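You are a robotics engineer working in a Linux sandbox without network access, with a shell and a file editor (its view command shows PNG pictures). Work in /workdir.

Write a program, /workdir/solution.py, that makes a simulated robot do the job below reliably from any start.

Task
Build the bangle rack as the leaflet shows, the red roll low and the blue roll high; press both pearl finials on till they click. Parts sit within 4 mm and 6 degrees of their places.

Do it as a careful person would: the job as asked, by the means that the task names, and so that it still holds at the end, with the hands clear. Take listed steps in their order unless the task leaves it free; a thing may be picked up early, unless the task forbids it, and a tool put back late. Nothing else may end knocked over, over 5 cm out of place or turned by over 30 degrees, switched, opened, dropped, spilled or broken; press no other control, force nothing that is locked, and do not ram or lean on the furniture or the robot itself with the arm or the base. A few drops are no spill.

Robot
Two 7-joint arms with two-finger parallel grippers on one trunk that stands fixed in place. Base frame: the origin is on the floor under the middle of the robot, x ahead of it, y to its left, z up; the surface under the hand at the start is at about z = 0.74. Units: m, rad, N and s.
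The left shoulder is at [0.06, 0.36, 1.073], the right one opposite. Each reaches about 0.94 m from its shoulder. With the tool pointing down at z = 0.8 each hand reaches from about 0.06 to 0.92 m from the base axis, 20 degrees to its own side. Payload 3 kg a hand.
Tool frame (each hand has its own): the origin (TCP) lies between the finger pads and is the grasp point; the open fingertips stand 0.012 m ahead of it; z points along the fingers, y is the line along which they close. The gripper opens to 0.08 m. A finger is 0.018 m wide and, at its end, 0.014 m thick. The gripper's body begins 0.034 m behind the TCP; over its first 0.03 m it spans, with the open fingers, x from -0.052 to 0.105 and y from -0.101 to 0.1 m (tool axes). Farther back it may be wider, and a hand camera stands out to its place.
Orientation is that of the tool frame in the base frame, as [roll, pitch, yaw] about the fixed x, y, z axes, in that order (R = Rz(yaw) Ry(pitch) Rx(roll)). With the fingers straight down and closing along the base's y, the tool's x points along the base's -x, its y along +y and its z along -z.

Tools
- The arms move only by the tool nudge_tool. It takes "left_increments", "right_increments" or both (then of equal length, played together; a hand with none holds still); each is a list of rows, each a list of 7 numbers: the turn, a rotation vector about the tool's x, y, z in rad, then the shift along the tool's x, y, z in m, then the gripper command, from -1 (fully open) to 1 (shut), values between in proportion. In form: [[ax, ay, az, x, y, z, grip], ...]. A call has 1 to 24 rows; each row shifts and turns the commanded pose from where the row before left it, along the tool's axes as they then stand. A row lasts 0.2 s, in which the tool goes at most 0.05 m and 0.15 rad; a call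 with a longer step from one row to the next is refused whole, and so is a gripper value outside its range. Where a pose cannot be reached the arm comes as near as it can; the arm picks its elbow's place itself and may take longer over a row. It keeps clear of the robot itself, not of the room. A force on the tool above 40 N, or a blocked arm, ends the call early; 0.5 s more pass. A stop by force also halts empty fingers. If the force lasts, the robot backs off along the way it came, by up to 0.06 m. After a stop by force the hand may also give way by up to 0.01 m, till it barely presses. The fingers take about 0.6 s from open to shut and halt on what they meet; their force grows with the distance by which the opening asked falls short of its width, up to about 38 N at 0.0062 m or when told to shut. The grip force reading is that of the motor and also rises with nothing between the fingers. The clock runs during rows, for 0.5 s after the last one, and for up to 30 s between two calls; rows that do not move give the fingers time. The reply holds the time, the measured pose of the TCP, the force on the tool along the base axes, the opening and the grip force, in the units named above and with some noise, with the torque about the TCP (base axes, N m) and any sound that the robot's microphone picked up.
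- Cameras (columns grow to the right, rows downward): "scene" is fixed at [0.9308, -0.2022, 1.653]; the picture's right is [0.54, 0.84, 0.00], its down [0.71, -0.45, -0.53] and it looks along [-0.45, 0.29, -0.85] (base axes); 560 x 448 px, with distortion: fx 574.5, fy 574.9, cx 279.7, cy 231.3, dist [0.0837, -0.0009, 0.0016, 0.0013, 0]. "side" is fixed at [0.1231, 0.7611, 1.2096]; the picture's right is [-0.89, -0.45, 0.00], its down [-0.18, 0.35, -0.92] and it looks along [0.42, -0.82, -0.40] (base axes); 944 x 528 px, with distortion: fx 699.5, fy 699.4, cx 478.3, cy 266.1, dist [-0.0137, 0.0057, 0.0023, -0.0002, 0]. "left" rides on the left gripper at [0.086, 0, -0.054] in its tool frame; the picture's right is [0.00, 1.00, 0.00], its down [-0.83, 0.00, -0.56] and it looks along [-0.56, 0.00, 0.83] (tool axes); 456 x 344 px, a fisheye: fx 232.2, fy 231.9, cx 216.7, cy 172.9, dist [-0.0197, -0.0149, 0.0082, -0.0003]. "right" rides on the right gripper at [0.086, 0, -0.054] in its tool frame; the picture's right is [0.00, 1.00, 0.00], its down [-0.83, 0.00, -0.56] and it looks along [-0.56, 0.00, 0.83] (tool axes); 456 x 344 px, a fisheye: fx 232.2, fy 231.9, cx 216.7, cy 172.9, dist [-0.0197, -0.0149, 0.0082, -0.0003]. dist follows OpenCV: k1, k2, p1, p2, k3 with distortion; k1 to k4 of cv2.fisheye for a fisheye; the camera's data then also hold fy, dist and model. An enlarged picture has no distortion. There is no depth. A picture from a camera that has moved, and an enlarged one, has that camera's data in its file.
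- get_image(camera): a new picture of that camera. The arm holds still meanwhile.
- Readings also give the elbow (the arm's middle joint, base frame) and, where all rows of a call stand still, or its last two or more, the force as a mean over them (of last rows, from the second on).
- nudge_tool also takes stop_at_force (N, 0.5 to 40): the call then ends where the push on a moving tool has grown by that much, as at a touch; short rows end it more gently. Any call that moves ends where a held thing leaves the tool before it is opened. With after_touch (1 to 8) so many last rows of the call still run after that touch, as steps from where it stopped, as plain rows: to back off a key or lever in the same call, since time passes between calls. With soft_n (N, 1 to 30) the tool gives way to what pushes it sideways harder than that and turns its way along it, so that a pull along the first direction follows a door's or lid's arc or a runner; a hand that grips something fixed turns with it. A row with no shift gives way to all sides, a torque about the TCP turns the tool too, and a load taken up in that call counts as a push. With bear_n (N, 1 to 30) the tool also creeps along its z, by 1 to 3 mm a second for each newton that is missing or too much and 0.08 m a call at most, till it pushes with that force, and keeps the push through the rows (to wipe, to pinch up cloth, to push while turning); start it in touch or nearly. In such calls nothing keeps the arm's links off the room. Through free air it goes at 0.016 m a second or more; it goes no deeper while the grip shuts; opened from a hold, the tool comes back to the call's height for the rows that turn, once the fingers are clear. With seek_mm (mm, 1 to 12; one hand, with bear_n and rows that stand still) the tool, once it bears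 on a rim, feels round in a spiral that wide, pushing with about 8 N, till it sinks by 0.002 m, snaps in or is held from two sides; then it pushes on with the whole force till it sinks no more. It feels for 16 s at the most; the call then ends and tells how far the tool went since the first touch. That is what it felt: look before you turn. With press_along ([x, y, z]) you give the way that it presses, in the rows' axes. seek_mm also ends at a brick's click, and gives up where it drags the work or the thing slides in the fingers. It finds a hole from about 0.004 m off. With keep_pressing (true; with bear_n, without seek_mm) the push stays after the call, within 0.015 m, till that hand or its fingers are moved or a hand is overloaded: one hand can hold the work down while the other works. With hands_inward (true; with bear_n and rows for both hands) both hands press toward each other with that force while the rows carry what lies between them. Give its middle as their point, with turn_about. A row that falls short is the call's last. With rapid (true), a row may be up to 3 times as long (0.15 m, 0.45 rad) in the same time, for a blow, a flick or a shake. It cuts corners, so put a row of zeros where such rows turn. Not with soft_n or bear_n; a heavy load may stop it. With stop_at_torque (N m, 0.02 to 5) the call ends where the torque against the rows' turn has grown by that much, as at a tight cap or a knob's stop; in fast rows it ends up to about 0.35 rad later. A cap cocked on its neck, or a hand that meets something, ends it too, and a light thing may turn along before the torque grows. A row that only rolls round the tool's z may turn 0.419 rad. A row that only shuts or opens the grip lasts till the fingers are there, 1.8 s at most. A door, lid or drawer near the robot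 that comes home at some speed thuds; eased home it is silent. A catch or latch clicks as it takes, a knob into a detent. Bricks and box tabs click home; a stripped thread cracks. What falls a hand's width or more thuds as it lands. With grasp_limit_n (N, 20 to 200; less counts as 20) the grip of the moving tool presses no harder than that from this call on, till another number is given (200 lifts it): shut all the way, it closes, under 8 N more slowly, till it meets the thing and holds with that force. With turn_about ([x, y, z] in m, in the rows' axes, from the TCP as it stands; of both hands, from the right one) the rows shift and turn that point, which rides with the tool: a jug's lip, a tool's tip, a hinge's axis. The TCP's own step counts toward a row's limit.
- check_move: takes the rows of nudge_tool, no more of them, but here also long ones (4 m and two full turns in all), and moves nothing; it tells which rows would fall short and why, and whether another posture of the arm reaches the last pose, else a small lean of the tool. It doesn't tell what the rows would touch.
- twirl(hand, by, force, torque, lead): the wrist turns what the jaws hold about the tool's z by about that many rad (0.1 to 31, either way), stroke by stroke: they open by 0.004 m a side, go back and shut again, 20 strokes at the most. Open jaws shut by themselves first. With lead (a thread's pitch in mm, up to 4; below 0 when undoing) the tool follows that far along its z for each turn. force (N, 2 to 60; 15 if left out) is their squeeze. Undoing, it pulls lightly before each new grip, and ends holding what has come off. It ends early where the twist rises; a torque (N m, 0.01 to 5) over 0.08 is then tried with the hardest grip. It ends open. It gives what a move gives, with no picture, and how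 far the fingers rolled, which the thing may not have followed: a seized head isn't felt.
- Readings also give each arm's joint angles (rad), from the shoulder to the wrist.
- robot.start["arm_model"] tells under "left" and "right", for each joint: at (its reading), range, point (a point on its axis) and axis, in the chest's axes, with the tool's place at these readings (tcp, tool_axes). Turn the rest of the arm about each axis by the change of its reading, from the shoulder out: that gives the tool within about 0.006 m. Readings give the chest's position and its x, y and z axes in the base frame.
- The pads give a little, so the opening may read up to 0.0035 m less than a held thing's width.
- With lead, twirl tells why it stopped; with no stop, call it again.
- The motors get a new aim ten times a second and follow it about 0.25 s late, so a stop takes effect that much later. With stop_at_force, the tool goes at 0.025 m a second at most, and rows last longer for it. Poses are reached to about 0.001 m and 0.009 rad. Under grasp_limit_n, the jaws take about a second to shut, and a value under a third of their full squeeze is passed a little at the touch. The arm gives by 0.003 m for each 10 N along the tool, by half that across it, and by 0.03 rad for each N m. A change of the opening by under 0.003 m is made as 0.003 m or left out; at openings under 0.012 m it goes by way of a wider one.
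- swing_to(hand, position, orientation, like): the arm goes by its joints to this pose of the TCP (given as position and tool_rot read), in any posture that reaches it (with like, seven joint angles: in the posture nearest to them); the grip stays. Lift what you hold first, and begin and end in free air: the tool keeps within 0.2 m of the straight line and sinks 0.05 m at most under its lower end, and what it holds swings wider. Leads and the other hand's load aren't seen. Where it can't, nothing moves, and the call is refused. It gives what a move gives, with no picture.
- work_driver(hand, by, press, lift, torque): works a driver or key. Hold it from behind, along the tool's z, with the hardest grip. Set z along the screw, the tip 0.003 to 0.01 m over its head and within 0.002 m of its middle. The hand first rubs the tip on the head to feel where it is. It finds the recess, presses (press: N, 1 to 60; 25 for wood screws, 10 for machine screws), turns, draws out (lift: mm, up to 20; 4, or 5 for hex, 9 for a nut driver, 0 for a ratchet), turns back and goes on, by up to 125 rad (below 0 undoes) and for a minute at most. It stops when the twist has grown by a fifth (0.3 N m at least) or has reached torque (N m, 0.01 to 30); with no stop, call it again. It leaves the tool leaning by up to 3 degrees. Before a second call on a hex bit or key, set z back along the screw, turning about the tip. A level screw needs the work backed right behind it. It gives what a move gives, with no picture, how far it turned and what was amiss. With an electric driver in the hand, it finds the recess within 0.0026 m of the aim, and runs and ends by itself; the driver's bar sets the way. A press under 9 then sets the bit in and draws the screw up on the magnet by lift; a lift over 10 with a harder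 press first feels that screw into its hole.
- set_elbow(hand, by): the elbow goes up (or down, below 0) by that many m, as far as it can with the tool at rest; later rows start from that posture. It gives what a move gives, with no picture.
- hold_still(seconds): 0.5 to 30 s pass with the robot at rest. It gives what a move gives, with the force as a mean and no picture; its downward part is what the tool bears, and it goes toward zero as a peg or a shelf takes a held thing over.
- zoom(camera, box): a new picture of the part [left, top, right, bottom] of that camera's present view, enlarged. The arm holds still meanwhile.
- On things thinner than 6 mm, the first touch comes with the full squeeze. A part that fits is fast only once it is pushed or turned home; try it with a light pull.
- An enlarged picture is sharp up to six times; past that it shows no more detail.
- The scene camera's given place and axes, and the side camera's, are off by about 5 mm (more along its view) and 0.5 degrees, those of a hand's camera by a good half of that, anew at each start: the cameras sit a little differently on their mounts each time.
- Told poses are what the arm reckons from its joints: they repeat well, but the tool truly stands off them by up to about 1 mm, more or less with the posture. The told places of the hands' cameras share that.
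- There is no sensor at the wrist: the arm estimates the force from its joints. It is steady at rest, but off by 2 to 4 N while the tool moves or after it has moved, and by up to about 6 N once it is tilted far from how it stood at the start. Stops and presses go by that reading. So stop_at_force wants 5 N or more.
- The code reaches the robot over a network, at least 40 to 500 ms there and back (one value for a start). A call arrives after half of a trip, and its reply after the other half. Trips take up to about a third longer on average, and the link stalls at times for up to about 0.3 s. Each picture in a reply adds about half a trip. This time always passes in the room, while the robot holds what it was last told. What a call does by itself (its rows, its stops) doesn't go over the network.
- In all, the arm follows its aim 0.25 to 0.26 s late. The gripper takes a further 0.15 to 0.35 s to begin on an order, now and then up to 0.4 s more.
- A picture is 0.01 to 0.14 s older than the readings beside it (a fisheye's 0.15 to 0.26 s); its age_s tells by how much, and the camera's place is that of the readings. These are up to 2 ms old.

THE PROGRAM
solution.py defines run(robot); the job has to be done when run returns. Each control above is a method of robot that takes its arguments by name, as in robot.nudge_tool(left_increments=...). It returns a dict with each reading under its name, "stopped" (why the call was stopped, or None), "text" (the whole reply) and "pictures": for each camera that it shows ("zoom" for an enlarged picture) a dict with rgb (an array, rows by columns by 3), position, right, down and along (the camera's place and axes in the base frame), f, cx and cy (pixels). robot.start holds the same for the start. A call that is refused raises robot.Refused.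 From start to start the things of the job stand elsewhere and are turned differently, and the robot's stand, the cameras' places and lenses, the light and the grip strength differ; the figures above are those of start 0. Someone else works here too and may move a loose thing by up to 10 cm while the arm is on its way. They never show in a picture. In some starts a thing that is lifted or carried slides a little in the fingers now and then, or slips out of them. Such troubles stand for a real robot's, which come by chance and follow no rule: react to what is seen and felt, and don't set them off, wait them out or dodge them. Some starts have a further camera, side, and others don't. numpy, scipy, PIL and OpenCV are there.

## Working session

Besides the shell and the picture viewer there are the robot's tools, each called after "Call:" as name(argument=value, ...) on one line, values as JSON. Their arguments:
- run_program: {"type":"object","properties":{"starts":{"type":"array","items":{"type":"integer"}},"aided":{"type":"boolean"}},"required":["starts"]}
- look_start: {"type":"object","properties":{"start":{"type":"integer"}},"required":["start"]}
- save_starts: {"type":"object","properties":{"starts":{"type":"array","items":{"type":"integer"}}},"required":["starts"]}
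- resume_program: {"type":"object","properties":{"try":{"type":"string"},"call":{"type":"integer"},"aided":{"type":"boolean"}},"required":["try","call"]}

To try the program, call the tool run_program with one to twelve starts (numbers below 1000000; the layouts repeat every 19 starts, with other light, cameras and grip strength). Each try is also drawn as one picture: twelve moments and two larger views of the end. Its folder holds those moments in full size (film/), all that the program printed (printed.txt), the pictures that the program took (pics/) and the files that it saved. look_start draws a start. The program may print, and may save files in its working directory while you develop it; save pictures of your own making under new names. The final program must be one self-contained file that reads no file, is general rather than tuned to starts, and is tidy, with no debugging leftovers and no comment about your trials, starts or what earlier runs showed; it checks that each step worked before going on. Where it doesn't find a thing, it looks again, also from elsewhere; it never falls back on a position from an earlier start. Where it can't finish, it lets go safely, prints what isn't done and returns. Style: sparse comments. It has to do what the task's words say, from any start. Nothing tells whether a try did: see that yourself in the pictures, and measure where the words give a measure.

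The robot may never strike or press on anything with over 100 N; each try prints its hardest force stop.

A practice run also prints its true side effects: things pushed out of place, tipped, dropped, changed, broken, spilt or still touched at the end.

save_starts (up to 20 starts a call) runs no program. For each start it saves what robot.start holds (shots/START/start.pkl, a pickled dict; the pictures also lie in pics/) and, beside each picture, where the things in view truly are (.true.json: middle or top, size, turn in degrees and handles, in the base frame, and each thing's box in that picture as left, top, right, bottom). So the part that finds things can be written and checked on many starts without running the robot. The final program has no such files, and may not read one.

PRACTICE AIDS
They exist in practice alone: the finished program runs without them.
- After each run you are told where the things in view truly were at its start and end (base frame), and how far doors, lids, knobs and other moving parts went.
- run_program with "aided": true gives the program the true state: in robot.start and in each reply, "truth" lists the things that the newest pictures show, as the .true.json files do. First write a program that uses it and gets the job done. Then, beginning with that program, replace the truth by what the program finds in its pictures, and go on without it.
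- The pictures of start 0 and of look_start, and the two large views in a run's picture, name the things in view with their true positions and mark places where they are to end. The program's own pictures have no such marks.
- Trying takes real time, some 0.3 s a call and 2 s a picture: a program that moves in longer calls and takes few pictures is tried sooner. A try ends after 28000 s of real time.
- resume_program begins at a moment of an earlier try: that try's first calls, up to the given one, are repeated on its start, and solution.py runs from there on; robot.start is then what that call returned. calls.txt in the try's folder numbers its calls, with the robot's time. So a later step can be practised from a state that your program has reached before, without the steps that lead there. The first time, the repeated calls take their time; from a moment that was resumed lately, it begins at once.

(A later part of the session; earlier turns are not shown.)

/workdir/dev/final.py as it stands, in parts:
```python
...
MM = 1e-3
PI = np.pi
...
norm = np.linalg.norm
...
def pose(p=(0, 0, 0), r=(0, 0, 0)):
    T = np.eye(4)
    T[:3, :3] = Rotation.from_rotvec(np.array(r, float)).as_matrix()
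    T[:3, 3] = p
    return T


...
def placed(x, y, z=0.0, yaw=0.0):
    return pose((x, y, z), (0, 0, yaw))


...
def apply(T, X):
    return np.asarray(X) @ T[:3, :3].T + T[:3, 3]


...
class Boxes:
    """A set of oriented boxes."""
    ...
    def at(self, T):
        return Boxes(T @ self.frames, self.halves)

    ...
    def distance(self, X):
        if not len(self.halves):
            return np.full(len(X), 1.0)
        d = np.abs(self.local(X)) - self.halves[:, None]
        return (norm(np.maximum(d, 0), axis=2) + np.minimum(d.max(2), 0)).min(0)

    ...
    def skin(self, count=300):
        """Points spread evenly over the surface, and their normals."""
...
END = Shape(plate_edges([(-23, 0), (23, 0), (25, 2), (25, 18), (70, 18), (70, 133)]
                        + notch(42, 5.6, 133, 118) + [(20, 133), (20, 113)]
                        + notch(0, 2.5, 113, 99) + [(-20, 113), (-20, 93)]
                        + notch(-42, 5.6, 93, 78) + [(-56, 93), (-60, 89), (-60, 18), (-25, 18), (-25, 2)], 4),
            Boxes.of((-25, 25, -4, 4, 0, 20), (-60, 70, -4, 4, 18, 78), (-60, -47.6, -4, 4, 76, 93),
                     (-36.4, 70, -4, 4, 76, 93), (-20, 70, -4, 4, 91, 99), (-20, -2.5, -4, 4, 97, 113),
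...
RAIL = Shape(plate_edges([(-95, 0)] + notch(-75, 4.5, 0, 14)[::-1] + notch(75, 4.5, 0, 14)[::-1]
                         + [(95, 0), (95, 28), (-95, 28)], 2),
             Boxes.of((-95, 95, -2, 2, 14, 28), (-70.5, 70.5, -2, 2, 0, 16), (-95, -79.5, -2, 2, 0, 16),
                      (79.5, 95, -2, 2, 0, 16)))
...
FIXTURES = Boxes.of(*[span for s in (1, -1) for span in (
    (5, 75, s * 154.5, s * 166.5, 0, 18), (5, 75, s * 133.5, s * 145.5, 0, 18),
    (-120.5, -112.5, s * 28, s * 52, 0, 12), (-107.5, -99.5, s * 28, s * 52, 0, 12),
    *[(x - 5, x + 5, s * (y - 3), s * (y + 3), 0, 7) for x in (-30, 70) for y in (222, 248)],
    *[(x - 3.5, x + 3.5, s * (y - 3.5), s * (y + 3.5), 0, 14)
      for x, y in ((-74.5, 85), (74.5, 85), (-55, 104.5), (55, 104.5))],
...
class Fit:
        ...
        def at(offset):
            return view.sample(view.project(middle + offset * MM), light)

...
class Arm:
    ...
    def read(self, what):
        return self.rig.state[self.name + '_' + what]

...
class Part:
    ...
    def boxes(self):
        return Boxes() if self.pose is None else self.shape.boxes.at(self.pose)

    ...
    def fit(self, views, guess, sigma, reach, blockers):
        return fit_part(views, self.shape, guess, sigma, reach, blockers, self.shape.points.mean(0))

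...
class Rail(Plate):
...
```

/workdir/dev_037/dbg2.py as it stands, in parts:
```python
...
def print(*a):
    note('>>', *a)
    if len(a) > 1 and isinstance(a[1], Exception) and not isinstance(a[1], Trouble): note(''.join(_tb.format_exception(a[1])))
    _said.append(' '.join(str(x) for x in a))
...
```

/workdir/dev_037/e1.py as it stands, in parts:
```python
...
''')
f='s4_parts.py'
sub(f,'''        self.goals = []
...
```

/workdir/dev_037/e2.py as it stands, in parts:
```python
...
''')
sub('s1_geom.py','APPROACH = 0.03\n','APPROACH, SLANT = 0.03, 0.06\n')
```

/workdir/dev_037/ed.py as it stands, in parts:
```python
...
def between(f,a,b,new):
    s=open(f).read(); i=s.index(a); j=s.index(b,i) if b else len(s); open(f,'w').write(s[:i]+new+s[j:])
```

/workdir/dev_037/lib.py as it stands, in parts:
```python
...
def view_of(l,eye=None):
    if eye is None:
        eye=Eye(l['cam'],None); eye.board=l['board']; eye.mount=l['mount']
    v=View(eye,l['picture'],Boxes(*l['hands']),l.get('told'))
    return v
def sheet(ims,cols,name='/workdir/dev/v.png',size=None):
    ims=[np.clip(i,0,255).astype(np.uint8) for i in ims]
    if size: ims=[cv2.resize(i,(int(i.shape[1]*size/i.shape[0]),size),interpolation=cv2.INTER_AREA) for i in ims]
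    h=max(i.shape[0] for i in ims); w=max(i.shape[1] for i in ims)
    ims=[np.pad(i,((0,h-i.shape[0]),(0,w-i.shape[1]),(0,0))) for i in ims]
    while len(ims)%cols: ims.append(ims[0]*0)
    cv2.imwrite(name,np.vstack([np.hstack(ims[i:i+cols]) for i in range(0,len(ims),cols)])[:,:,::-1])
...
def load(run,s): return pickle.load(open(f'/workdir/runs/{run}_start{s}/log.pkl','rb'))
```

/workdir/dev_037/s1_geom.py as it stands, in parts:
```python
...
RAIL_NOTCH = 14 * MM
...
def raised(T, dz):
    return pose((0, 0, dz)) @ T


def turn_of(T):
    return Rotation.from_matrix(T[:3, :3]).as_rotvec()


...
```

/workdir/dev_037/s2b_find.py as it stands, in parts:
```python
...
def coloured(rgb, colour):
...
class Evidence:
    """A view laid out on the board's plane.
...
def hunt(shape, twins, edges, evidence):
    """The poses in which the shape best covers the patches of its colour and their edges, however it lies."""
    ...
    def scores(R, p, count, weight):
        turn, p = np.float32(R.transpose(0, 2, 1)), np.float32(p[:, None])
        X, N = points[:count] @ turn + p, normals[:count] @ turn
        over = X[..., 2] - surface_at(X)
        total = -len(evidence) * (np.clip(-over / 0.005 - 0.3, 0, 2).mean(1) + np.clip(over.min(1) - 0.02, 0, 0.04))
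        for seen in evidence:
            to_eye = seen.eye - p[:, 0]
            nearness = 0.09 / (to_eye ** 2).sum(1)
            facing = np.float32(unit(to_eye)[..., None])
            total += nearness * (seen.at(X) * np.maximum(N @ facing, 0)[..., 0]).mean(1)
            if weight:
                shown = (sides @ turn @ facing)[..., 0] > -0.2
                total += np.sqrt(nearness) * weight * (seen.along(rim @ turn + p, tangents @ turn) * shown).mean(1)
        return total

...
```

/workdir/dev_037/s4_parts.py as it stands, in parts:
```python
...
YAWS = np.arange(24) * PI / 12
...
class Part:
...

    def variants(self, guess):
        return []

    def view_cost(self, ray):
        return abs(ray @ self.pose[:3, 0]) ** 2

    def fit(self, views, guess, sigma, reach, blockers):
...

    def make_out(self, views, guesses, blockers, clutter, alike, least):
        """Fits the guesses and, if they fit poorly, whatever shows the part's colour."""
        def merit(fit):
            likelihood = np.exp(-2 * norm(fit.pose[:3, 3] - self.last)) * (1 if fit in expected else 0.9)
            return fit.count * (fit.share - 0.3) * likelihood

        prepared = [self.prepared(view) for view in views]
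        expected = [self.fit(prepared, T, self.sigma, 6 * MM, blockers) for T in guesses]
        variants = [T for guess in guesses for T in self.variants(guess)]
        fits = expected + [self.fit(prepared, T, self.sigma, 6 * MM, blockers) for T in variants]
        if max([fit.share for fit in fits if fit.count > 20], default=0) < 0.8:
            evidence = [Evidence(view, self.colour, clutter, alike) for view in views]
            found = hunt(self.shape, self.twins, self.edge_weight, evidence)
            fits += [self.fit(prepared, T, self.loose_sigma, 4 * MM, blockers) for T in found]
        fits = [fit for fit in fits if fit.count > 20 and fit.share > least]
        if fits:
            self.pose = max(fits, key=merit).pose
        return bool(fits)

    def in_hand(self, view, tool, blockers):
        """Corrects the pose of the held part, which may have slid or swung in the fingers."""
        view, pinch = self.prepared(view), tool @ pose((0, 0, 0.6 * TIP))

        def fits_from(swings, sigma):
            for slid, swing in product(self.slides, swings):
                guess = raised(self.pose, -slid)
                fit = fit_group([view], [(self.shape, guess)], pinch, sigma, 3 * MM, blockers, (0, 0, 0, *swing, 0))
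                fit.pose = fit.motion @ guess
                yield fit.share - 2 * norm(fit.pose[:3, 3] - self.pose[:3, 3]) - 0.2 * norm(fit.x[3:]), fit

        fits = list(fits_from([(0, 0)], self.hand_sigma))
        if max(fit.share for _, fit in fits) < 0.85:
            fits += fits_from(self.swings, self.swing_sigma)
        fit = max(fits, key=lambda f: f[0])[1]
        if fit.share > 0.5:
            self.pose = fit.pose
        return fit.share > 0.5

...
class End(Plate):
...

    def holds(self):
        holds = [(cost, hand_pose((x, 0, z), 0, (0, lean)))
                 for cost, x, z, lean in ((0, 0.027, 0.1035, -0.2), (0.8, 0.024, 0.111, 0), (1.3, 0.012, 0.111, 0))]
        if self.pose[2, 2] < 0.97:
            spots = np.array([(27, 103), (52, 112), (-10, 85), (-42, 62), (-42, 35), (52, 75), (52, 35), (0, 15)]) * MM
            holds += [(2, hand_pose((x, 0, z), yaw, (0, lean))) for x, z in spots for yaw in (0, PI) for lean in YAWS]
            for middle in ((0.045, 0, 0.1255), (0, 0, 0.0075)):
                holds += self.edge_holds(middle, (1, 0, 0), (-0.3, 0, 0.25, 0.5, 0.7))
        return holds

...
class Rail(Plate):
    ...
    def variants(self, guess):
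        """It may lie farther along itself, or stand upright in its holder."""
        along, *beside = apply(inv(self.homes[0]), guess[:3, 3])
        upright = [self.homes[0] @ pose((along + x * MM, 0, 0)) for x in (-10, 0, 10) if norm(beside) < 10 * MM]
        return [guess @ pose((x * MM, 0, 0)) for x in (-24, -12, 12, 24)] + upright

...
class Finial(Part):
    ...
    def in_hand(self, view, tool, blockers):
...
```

```bash
cd /workdir/dev; cat > b1.py <<'EOF'
from lib import *
FLIP = pose((0,0,0.028),(PI,0,0))
def truth_rail(l):
    t=[t for t in l['truth'] if t['name']=='tie rail']
    return (np.round((np.array(t[0]['centre'])-l['P'])*1e3), t[0]['tilt']) if t else None
def pen(T,bl):
    d=bl.distance(apply(T,RAIL.skin[0])); return np.clip(-d-0.5*MM,0,None).mean()*1e3, -d.min()*1e3
for s,Ls in ((2009,(50,57,63,70)),(2016,(48,50)),(2008,(49,52,57,62)),(2021,(47,49)),(40013,(47,)),(2023,(47,)),(2022,(48,55))):
    log=load('042',s)
    for L in Ls:
        views=[view_of(log[i]) for i in (L-1,L)]
        T=log[L+1]['parts'][2][1]
        if T is None: T=log[L]['parts'][2][1]
        if T is None: continue
        bl=Boxes(*log[L]['fixed'])
        for n,p in log[L]['parts']:
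            if 'end' in n: bl=bl+END.boxes.at(p)
        r=Rail('r')
        out=[]
        for G in (T,T@FLIP):
            f=r.fit(views,G,r.sigma,6*MM,bl)
            out.append('sh %.2f n %d c %s t %.0f pen %.2f %.1f'%(f.share,f.count,np.round(apply(f.pose,(0,0,0.014))*1e3),np.degrees(np.arccos(f.pose[2,2])),*pen(f.pose,bl)))
        print(s,L,truth_rail(log[L]),' | '.join(out))
EOF
python3 b1.py
```

```text
2009 50 (array([-29.,   1.,  97.]), 0) sh 0.99 n 428 c [-30.   0.  97.] t 0 pen 0.00 0.3 | sh 0.90 n 418 c [-30.   1.  97.] t 180 pen 0.03 4.0
2009 57 (array([ -1.,   0., 114.]), 41) sh 0.86 n 438 c [ -2.  -0. 115.] t 138 pen 0.01 2.4 | sh 0.97 n 442 c [ -2.  -0. 115.] t 42 pen 0.00 -0.1
2009 63 (array([ 81., 379., -10.]), 90) sh 0.86 n 471 c [ 81. 379. -10.] t 90 pen 0.00 -0.1 | sh 0.98 n 464 c [ 81. 379.  -9.] t 90 pen 0.00 -0.2
2009 70 (array([ 45.,  13., 135.]), 150) sh 0.87 n 452 c [ 45.  13. 135.] t 150 pen 0.00 0.9 | sh 0.76 n 458 c [ 45.  13. 136.] t 30 pen 0.00 0.4
2016 48 (array([-44.,   0.,  82.]), 0) sh 0.93 n 398 c [-44.   0.  82.] t 180 pen 0.03 3.8 | sh 1.00 n 413 c [-43.   0.  82.] t 0 pen 0.00 0.3
2016 50 (array([-44.,   0.,  82.]), 0) sh 0.94 n 399 c [-44.   0.  82.] t 180 pen 0.03 3.8 | sh 1.00 n 414 c [-43.   0.  82.] t 0 pen 0.00 0.0
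2008 49 (array([-124.,    0.,   11.]), 132) sh 0.40 n 339 c [-120.   -2.    7.] t 104 pen 0.09 3.5 | sh 0.49 n 309 c [-121.   -4.    4.] t 78 pen 0.40 5.6
2008 52 (array([-124.,    0.,   11.]), 132) sh 0.52 n 69 c [-122.   -2.   -4.] t 95 pen 2.94 6.0 | sh 0.56 n 79 c [-122.   -1.   -4.] t 85 pen 3.04 6.0
2008 57 (array([-124.,    0.,   11.]), 132) sh 0.00 n 4 c [-121.  -16.   -6.] t 92 pen 3.38 6.0 | sh 0.00 n 0 c [-121.  -16.   -6.] t 88 pen 3.52 5.9
2008 62 (array([-124.,    0.,   11.]), 132) sh 0.57 n 99 c [-121.   -7.   -4.] t 92 pen 2.78 6.0 | sh 0.00 n 0 c [-121.   -6.   -4.] t 88 pen 3.43 6.0
2021 47 (array([-96.,   1.,  11.]), 132) sh 0.80 n 374 c [-98.   1.   7.] t 46 pen 0.37 5.6 | sh 0.90 n 383 c [-98.   1.   8.] t 134 pen 0.20 4.4
2021 49 (array([-96.,   1.,  11.]), 132) sh 0.88 n 448 c [-96.   1.  11.] t 47 pen 0.00 0.3 | sh 0.97 n 439 c [-96.   1.  11.] t 133 pen 0.00 0.4
40013 47 (array([-83.,  -1.,   9.]), 122) sh 1.00 n 381 c [-83.  -1.  10.] t 122 pen 0.00 1.1 | sh 0.87 n 386 c [-83.  -1.  10.] t 57 pen 0.00 0.6
2023 47 (array([-148.,   -6.,   -1.]), 113) sh 0.99 n 468 c [-147.   -7.   -1.] t 113 pen 0.00 -0.3 | sh 0.85 n 467 c [-147.   -7.   -1.] t 67 pen 0.00 -0.2
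2022 48 (array([-110.,    1.,   14.]), 0) sh 0.99 n 375 c [-110.    0.   14.] t 1 pen 0.00 0.6 | sh 0.92 n 365 c [-110.    0.   14.] t 179 pen 0.00 0.6
2022 55 (array([  2.,   1., 110.]), 5) sh 1.00 n 418 c [  2.   1. 111.] t 5 pen 0.00 0.2 | sh 0.92 n 407 c [  2.   1. 111.] t 175 pen 0.03 3.8
```

```bash
cd /workdir/dev; cat > b2.py <<'EOF'
from lib import *
log=load('042',2008)
ims=[]
true=placed(-0.124,0,0.011,-PI/2)@pose(r=(np.radians(132),0,0))@pose((0,0,-0.014))
true2=placed(-0.124,0,0.011,-PI/2)@pose(r=(-np.radians(132),0,0))@pose((0,0,-0.014))
for L in range(43,58):
    l=log[L]; v=view_of(l); print(L,l['cam'],np.round(v.place*1e3),v.size,None if l['parts'][2][1] is None else np.round(apply(l['parts'][2][1],(0,0,0.014))*1e3))
for pair in ((44,45),(47,48),(48,49),(51,52),(53,54),(55,56),(56,57)):
    views=[view_of(log[i]) for i in pair]
    L=pair[1]
    bl=Boxes(*log[L]['fixed'])
    for n,p in log[L]['parts']:
        if 'end' in n: bl=bl+END.boxes.at(p)
    r=Rail('r')
    o=[]
    for G in (true,true2):
        f=r.fit(views,G,r.sigma,6*MM,bl); o.append('sh %.2f n %d c %s t %.0f'%(f.share,f.count,np.round(apply(f.pose,(0,0,0.014))*1e3),np.degrees(np.arccos(f.pose[2,2]))))
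    ev=[Evidence(v,'pink',FIXTURES,Boxes(*log[L]['leaflet'])) for v in views]
    found=hunt(RAIL,r.twins,0,ev)
    print(pair,o)
    for T in found[:3]:
        f=r.fit(views,T,r.loose_sigma,4*MM,bl)
        print('     hunt c %s t %.0f -> sh %.2f n %d c %s t %.0f'%(np.round(apply(T,(0,0,0.014))*1e3),np.degrees(np.arccos(T[2,2])),f.share,f.count,np.round(apply(f.pose,(0,0,0.014))*1e3),np.degrees(np.arccos(f.pose[2,2]))))
for L in (47,48,49,51):
    v=view_of(log[L]); im=v.rgb.copy(); m=coloured(v.rgb,'pink'); ims+=[im, np.where(m[...,None],[0,255,0],im)]
sheet(ims,4,size=260)
EOF
python3 b2.py; sed -n '/^def coloured/,/^def /p' s2b_find.py | head -24
```

```text
43 left [-108.   98.  106.] [456 456] [-109.    0.   44.]
44 left [  2.  81. 339.] [456 344] None
45 left [-103.   15.  340.] [456 344] None
46 right [ -53. -120.  335.] [456 344] None
47 left [-54. 123. 339.] [456 344] None
48 left [-78. 161. 219.] [456 456] [-122.   -1.    7.]
49 left [ 47.  -0. 221.] [456 456] [-122.   -0.    9.]
50 left [-158.  132.  339.] [456 344] None
51 left [-123.  166.  212.] [456 456] [-123.   -2.    1.]
52 left [ 46.  -2. 209.] [456 456] [-122.   -2.   -2.]
53 right [-160.  -13.  335.] [456 344] None
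54 right [-110. -123.  335.] [456 344] None
55 right [-165. -163.  218.] [456 456] [-122.    0.    5.]
56 right [ 46.   4. 211.] [456 456] [-122.    4.   -1.]
57 right [-184.   88.  239.] [456 456] [-122.  -18.   -3.]
(44, 45) ['sh 0.71 n 449 c [-125.   -1.   11.] t 131', 'sh 0.48 n 316 c [-124.   -0.    3.] t 131']
     hunt c [-124.    0.   11.] t 57 -> sh 0.65 n 455 c [-124.   -1.   10.] t 55
     hunt c [-124.   -0.   12.] t 57 -> sh 0.64 n 455 c [-124.   -1.   10.] t 55
     hunt c [-123.   -0.   12.] t 57 -> sh 0.65 n 455 c [-124.   -1.   10.] t 55
(47, 48) ['sh 0.75 n 473 c [-124.   -1.   10.] t 132', 'sh 0.57 n 469 c [-122.   -1.   12.] t 133']
     hunt c [-78. 162. 219.] t 125 -> sh 0.43 n 131 c [-81. 157. 223.] t 126
     hunt c [-78. 160. 218.] t 59 -> sh 0.42 n 135 c [-82. 165. 219.] t 61
     hunt c [-78. 161. 220.] t 55 -> sh 0.42 n 137 c [-81. 157. 223.] t 55
(48, 49) ['sh 1.00 n 461 c [-124.   -0.   12.] t 132', 'sh 0.50 n 385 c [-122.   -1.   12.] t 134']
     hunt c [-79. 161. 217.] t 112 -> sh 0.00 n 0 c [-79. 161. 217.] t 112
(51, 52) ['sh 1.00 n 447 c [-124.    0.   12.] t 131', 'sh 0.48 n 347 c [-126.   -2.    9.] t 132']
     hunt c [-123.  166.  211.] t 130 -> sh 0.00 n 0 c [-123.  166.  211.] t 130
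(53, 54) ['sh 0.75 n 464 c [-124.   -1.   11.] t 130', 'sh 0.49 n 431 c [-125.   -1.   12.] t 131']
     hunt c [-122.   -2.   13.] t 104 -> sh 0.56 n 390 c [-122.    0.    5.] t 93
     hunt c [-122.   -2.   12.] t 105 -> sh 0.55 n 388 c [-122.    0.    5.] t 93
     hunt c [-122.   -2.   13.] t 102 -> sh 0.57 n 391 c [-122.    0.    5.] t 92
(55, 56) ['sh 1.00 n 462 c [-124.    0.   11.] t 131', 'sh 0.28 n 360 c [-126.   -0.    9.] t 133']
     hunt c [-165. -162.  217.] t 58 -> sh 0.00 n 0 c [-165. -162.  217.] t 58
     hunt c [-165. -163.  219.] t 61 -> sh 0.00 n 0 c [-165. -163.  219.] t 61
     hunt c [-165. -163.  219.] t 59 -> sh 0.00 n 0 c [-165. -163.  219.] t 59
(56, 57) ['sh 1.00 n 450 c [-124.    0.   11.] t 131', 'sh 0.28 n 351 c [-127.    0.    8.] t 131']
     hunt c [-184.   89.  240.] t 108 -> sh 0.00 n 0 c [-184.   89.  240.] t 108
     hunt c [-183.   87.  238.] t 80 -> sh 0.00 n 0 c [-183.   87.  238.] t 80
def coloured(rgb, colour):
    r, g, b = np.moveaxis(rgb + 4, -1, 0)
    if colour == 'red':
        return (r > 2.8 * g) & (r > 2.5 * b) & (r > 35)
    if colour == 'blue':
        return (b > 1.9 * r) & (b > 1.25 * g) & (b > 30)
    if colour == 'pink':
        return (r > 1.2 * g) & (r < 2.9 * g) & (b > 1.07 * g) & (r > b) & (r > 50)
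    return (b < 0.82 * g) & (np.log(r / g) < 0.03 + 0.7 * np.log(g / b)) & (g > 40)


def flattened(view, colour):
```

View /workdir/dev/v.png

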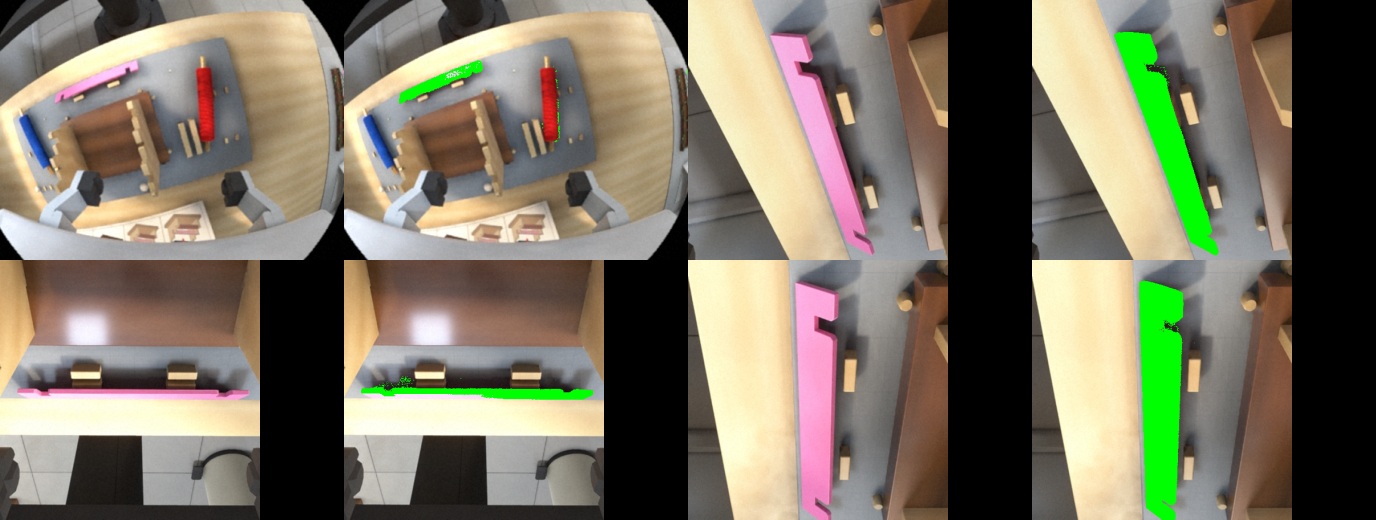

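```bash
cd /workdir/dev; cat ed.py; python3 - <<'EOF'
import re
def sub(f,a,b):
    s=open(f).read(); assert s.count(a)==1,(f,a,s.count(a)); open(f,'w').write(s.replace(a,b))
sub('s2b_find.py',"nearness = 0.09 / (to_eye ** 2).sum(1)","nearness = 0.09 / np.maximum((to_eye ** 2).sum(1), 0.03) * (p[:, 0, 2] < 0.17)")
s=open('s4_parts.py').read()
a=s.index("    def make_out(self"); b=s.index("    def in_hand(self, view, tool, blockers):\n        \"\"\"Corrects")
s=s[:a]+'''    def make_out(self, views, guesses, blockers, clutter, alike, least):
        """Fits the guesses and, if they fit poorly, whatever shows the part's colour; then what looks like the best."""
        def fits_of(poses, sigma, reach):
            return [fit for fit in (self.fit(prepared, T, sigma, reach, blockers) for T in poses) if fit.count > 20]

        def merit(fit):
            return (fit.share > least), fit.count * (fit.share - 0.3) * np.exp(-2 * norm(fit.pose[:3, 3] - self.last))

        prepared = [self.prepared(view) for view in views]
        expected = fits_of(guesses, self.sigma, 6 * MM)
        fits = expected + fits_of([T for guess in guesses for T in self.variants(guess)], self.sigma, 6 * MM)
        if max([fit.share for fit in fits], default=0) < 0.8:
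            evidence = [Evidence(view, self.colour, clutter, alike) for view in views]
            fits += fits_of(hunt(self.shape, self.twins, self.edge_weight, evidence), self.loose_sigma, 4 * MM)
        if not fits:
            return False
        best = max(fits, key=lambda fit: np.multiply(merit(fit), (1, 1 if fit in expected else 0.9)).tolist())
        best = max([best] + fits_of(self.look_alikes(best), self.loose_sigma, 4 * MM), key=merit)
        if best.share > least:
            self.pose = best.pose
        return best.share > least

'''+s[b:]
open('s4_parts.py','w').write(s)
EOF
```

```text
def sub(f,a,b,n=1):
    s=open(f).read(); assert s.count(a)>=1,(f,a); open(f,'w').write(s.replace(a,b) if n==0 else s.replace(a,b,n))
def between(f,a,b,new):
    s=open(f).read(); i=s.index(a); j=s.index(b,i) if b else len(s); open(f,'w').write(s[:i]+new+s[j:])
```

```bash
cd /workdir/dev; python3 - <<'EOF'
from ed import *
between('s4_parts.py',"    def make_out(self","    def in_hand(self, view, tool, blockers):\n        \"\"\"Corrects",'''    def make_out(self, views, guesses, blockers, clutter, alike, least):
        """Fits the guesses and, if they fit poorly, whatever shows the part's colour; then the best's look-alikes."""
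        def fits_of(poses, sigma, reach):
            return [fit for fit in (self.fit(prepared, T, sigma, reach, blockers) for T in poses) if fit.count > 20]

        def merit(fit, favoured=()):
            likelihood = np.exp(-2 * norm(fit.pose[:3, 3] - self.last)) * (1 if fit in favoured else 0.9)
            return fit.share > least, fit.count * (fit.share - 0.3) * likelihood

        prepared = [self.prepared(view) for view in views]
        expected = fits_of(guesses, self.sigma, 6 * MM)
        fits = expected + fits_of([T for guess in guesses for T in self.variants(guess)], self.sigma, 6 * MM)
        if max([fit.share for fit in fits], default=0) < 0.8:
            evidence = [Evidence(view, self.colour, clutter, alike) for view in views]
            fits += fits_of(hunt(self.shape, self.twins, self.edge_weight, evidence), self.loose_sigma, 4 * MM)
        if not fits:
            return False
        best = max(fits, key=lambda fit: merit(fit, expected))
        best = max([best] + fits_of(self.look_alikes(best), self.loose_sigma, 4 * MM), key=merit)
        if best.share > least:
            self.pose = best.pose
        return best.share > least

''')
sub('s4_parts.py','''    def variants(self, guess):
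        return []
''','''    def variants(self, guess):
        return []

    def look_alikes(self, fit):
        return []
''')
sub('s4_parts.py','''    def holds(self):
        holds = [(30 * z''','''    def look_alikes(self, fit):
        """Upside down or, if it fits poorly, rolled any way about its length."""
        rolls = [(PI, 0)] if fit.share > 0.85 else product(YAWS[::2], (0, 8 * MM))
        return [raised(fit.pose, up) @ turn_about((0, 0, RAIL_NOTCH), (roll, 0, 0)) for roll, up in rolls]

    def holds(self):
        holds = [(30 * z''')
sub('s1_geom.py','''def turn_of(T):''','''def turn_about(p, r):
    return pose(p, r) @ pose(np.negative(p))


def turn_of(T):''')
EOF
cat > b3.py <<'EOF'
from lib import *
import re
from multiprocessing import Pool
def one(a):
    run,s=a; out=[]
    log=load(run,s)
    notes=open(f'/workdir/runs/{run}_start{s}/notes.txt').read()
    n=0
    for kind,L in re.findall(r'(study|spot) \w+ tie rail L(\d+)',notes):
        L=int(L); n+=1
        if n>7 or L+1>=len(log): break
        l=log[L]
        t=[t for t in l['truth'] or [] if t['name']=='tie rail']
        if not t: continue
        c,tilt=np.array(t[0]['centre'])-l['P'],t[0]['tilt']
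        bl=Boxes(*l['fixed'])
        for nm,p in l['parts']:
            if 'end' in nm and p is not None: bl=bl+END.boxes.at(p)
        r=Rail('r'); t0=time.time()
        if kind=='study':
            guess=l['parts'][2][1]; views=[view_of(log[i]) for i in (L-1,L)]
            if guess is None: continue
            gs=[guess]
        else:
            views=[view_of(x) for x in log[:L+1] if x['cam']!='scene' and x['picture'].get('model')=='fisheye'][-(2 if n>1 else 5):]; gs=r.goals[:1]+r.homes
        ok=r.make_out(views,gs,bl,FIXTURES,Boxes(*l['leaflet']),0.5)
        if ok:
            e=(apply(r.pose,(0,0,0.014))-c)*1e3; dt=np.degrees(np.arccos(r.pose[2,2]))-tilt
            out.append('%s%d %s'%(kind[:2],L,'ok' if norm(e)<2.5 and abs(dt)<5 else 'BAD %s %.0f'%(np.round(e),dt))+' %.0fs'%(time.time()-t0))
        else: out.append('%s%d none'%(kind[:2],L))
    return '%s %s: '%(run,s)+', '.join(out)
jobs=[('042',s) for s in (40013,2009,2021,2023,2016,2022,2008,2020)]+[('035',s) for s in (2003,2011,3019,3038,3075)]+[('038',s) for s in (2013,2017,2018,2019)]
with Pool(4) as p:
    for o in p.imap(one,jobs): print(o,flush=True)
EOF
nproc; OMP_NUM_THREADS=1 timeout 560 python3 b3.py
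```

```text
2
042 40013: sp16 ok 7s, st40 ok 1s, sp45 ok 8s, st47 ok 1s, st49 ok 1s, st52 ok 1s, st54 ok 1s
042 2009: sp16 ok 6s, st43 ok 1s, sp48 ok 7s, st50 ok 5s, sp55 ok 12s, st57 ok 5s, st63 ok 1s
042 2021: sp16 BAD [-4. -0.  4.] 163 22s, st40 ok 2s, sp45 BAD [-1. -1.  2.] 2 11s, st47 ok 4s, st49 ok 1s, st52 ok 1s, st54 ok 4s
042 2023: sp16 BAD [-2. -1. -2.] 3 23s, st40 ok 1s, sp45 ok 10s, st47 ok 1s, st49 ok 1s, st52 ok 1s, st54 ok 1s
042 2016: sp16 ok 15s, st41 ok 2s, sp46 ok 8s, st48 ok 1s, st50 ok 1s, st53 ok 1s, st55 ok 1s
042 2022: sp16 ok 19s, st41 ok 1s, sp46 ok 3s, st48 ok 1s, sp53 ok 7s, st55 ok 1s, sp60 ok 4s
042 2008: sp16 BAD [-1. -1. -2.] 2 25s, st41 ok 2s, sp46 BAD [-5. -1. -0.] -45 11s, sp47 BAD [ 0. -1.  1.] -5 13s, st49 ok 5s, sp50 ok 11s
042 2020: sp16 ok 24s, st47 ok 1s, sp52 ok 3s
035 2003: sp17 ok 25s, st41 ok 1s, st48 ok 1s
035 2011: sp16 BAD [ 0. -1.  3.] 3 24s, st40 ok 2s, st47 ok 1s
035 3019: sp16 ok 24s, st60 ok 2s, st67 ok 1s
035 3038: sp16 BAD [-2. -1.  3.] 12 13s, st61 ok 2s, st68 ok 1s
035 3075: sp17 ok 25s, st41 ok 1s, st48 ok 1s
038 2013: sp16 ok 22s, st42 ok 1s, st49 ok 1s
038 2017: sp16 ok 16s, st41 ok 1s, st48 ok 1s
038 2018: sp16 BAD [-1. -1. -0.] 176 8s, st41 ok 1s, st48 ok 1s
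038 2019: sp16 ok 6s, st55 ok 1s, st62 ok 0s
```

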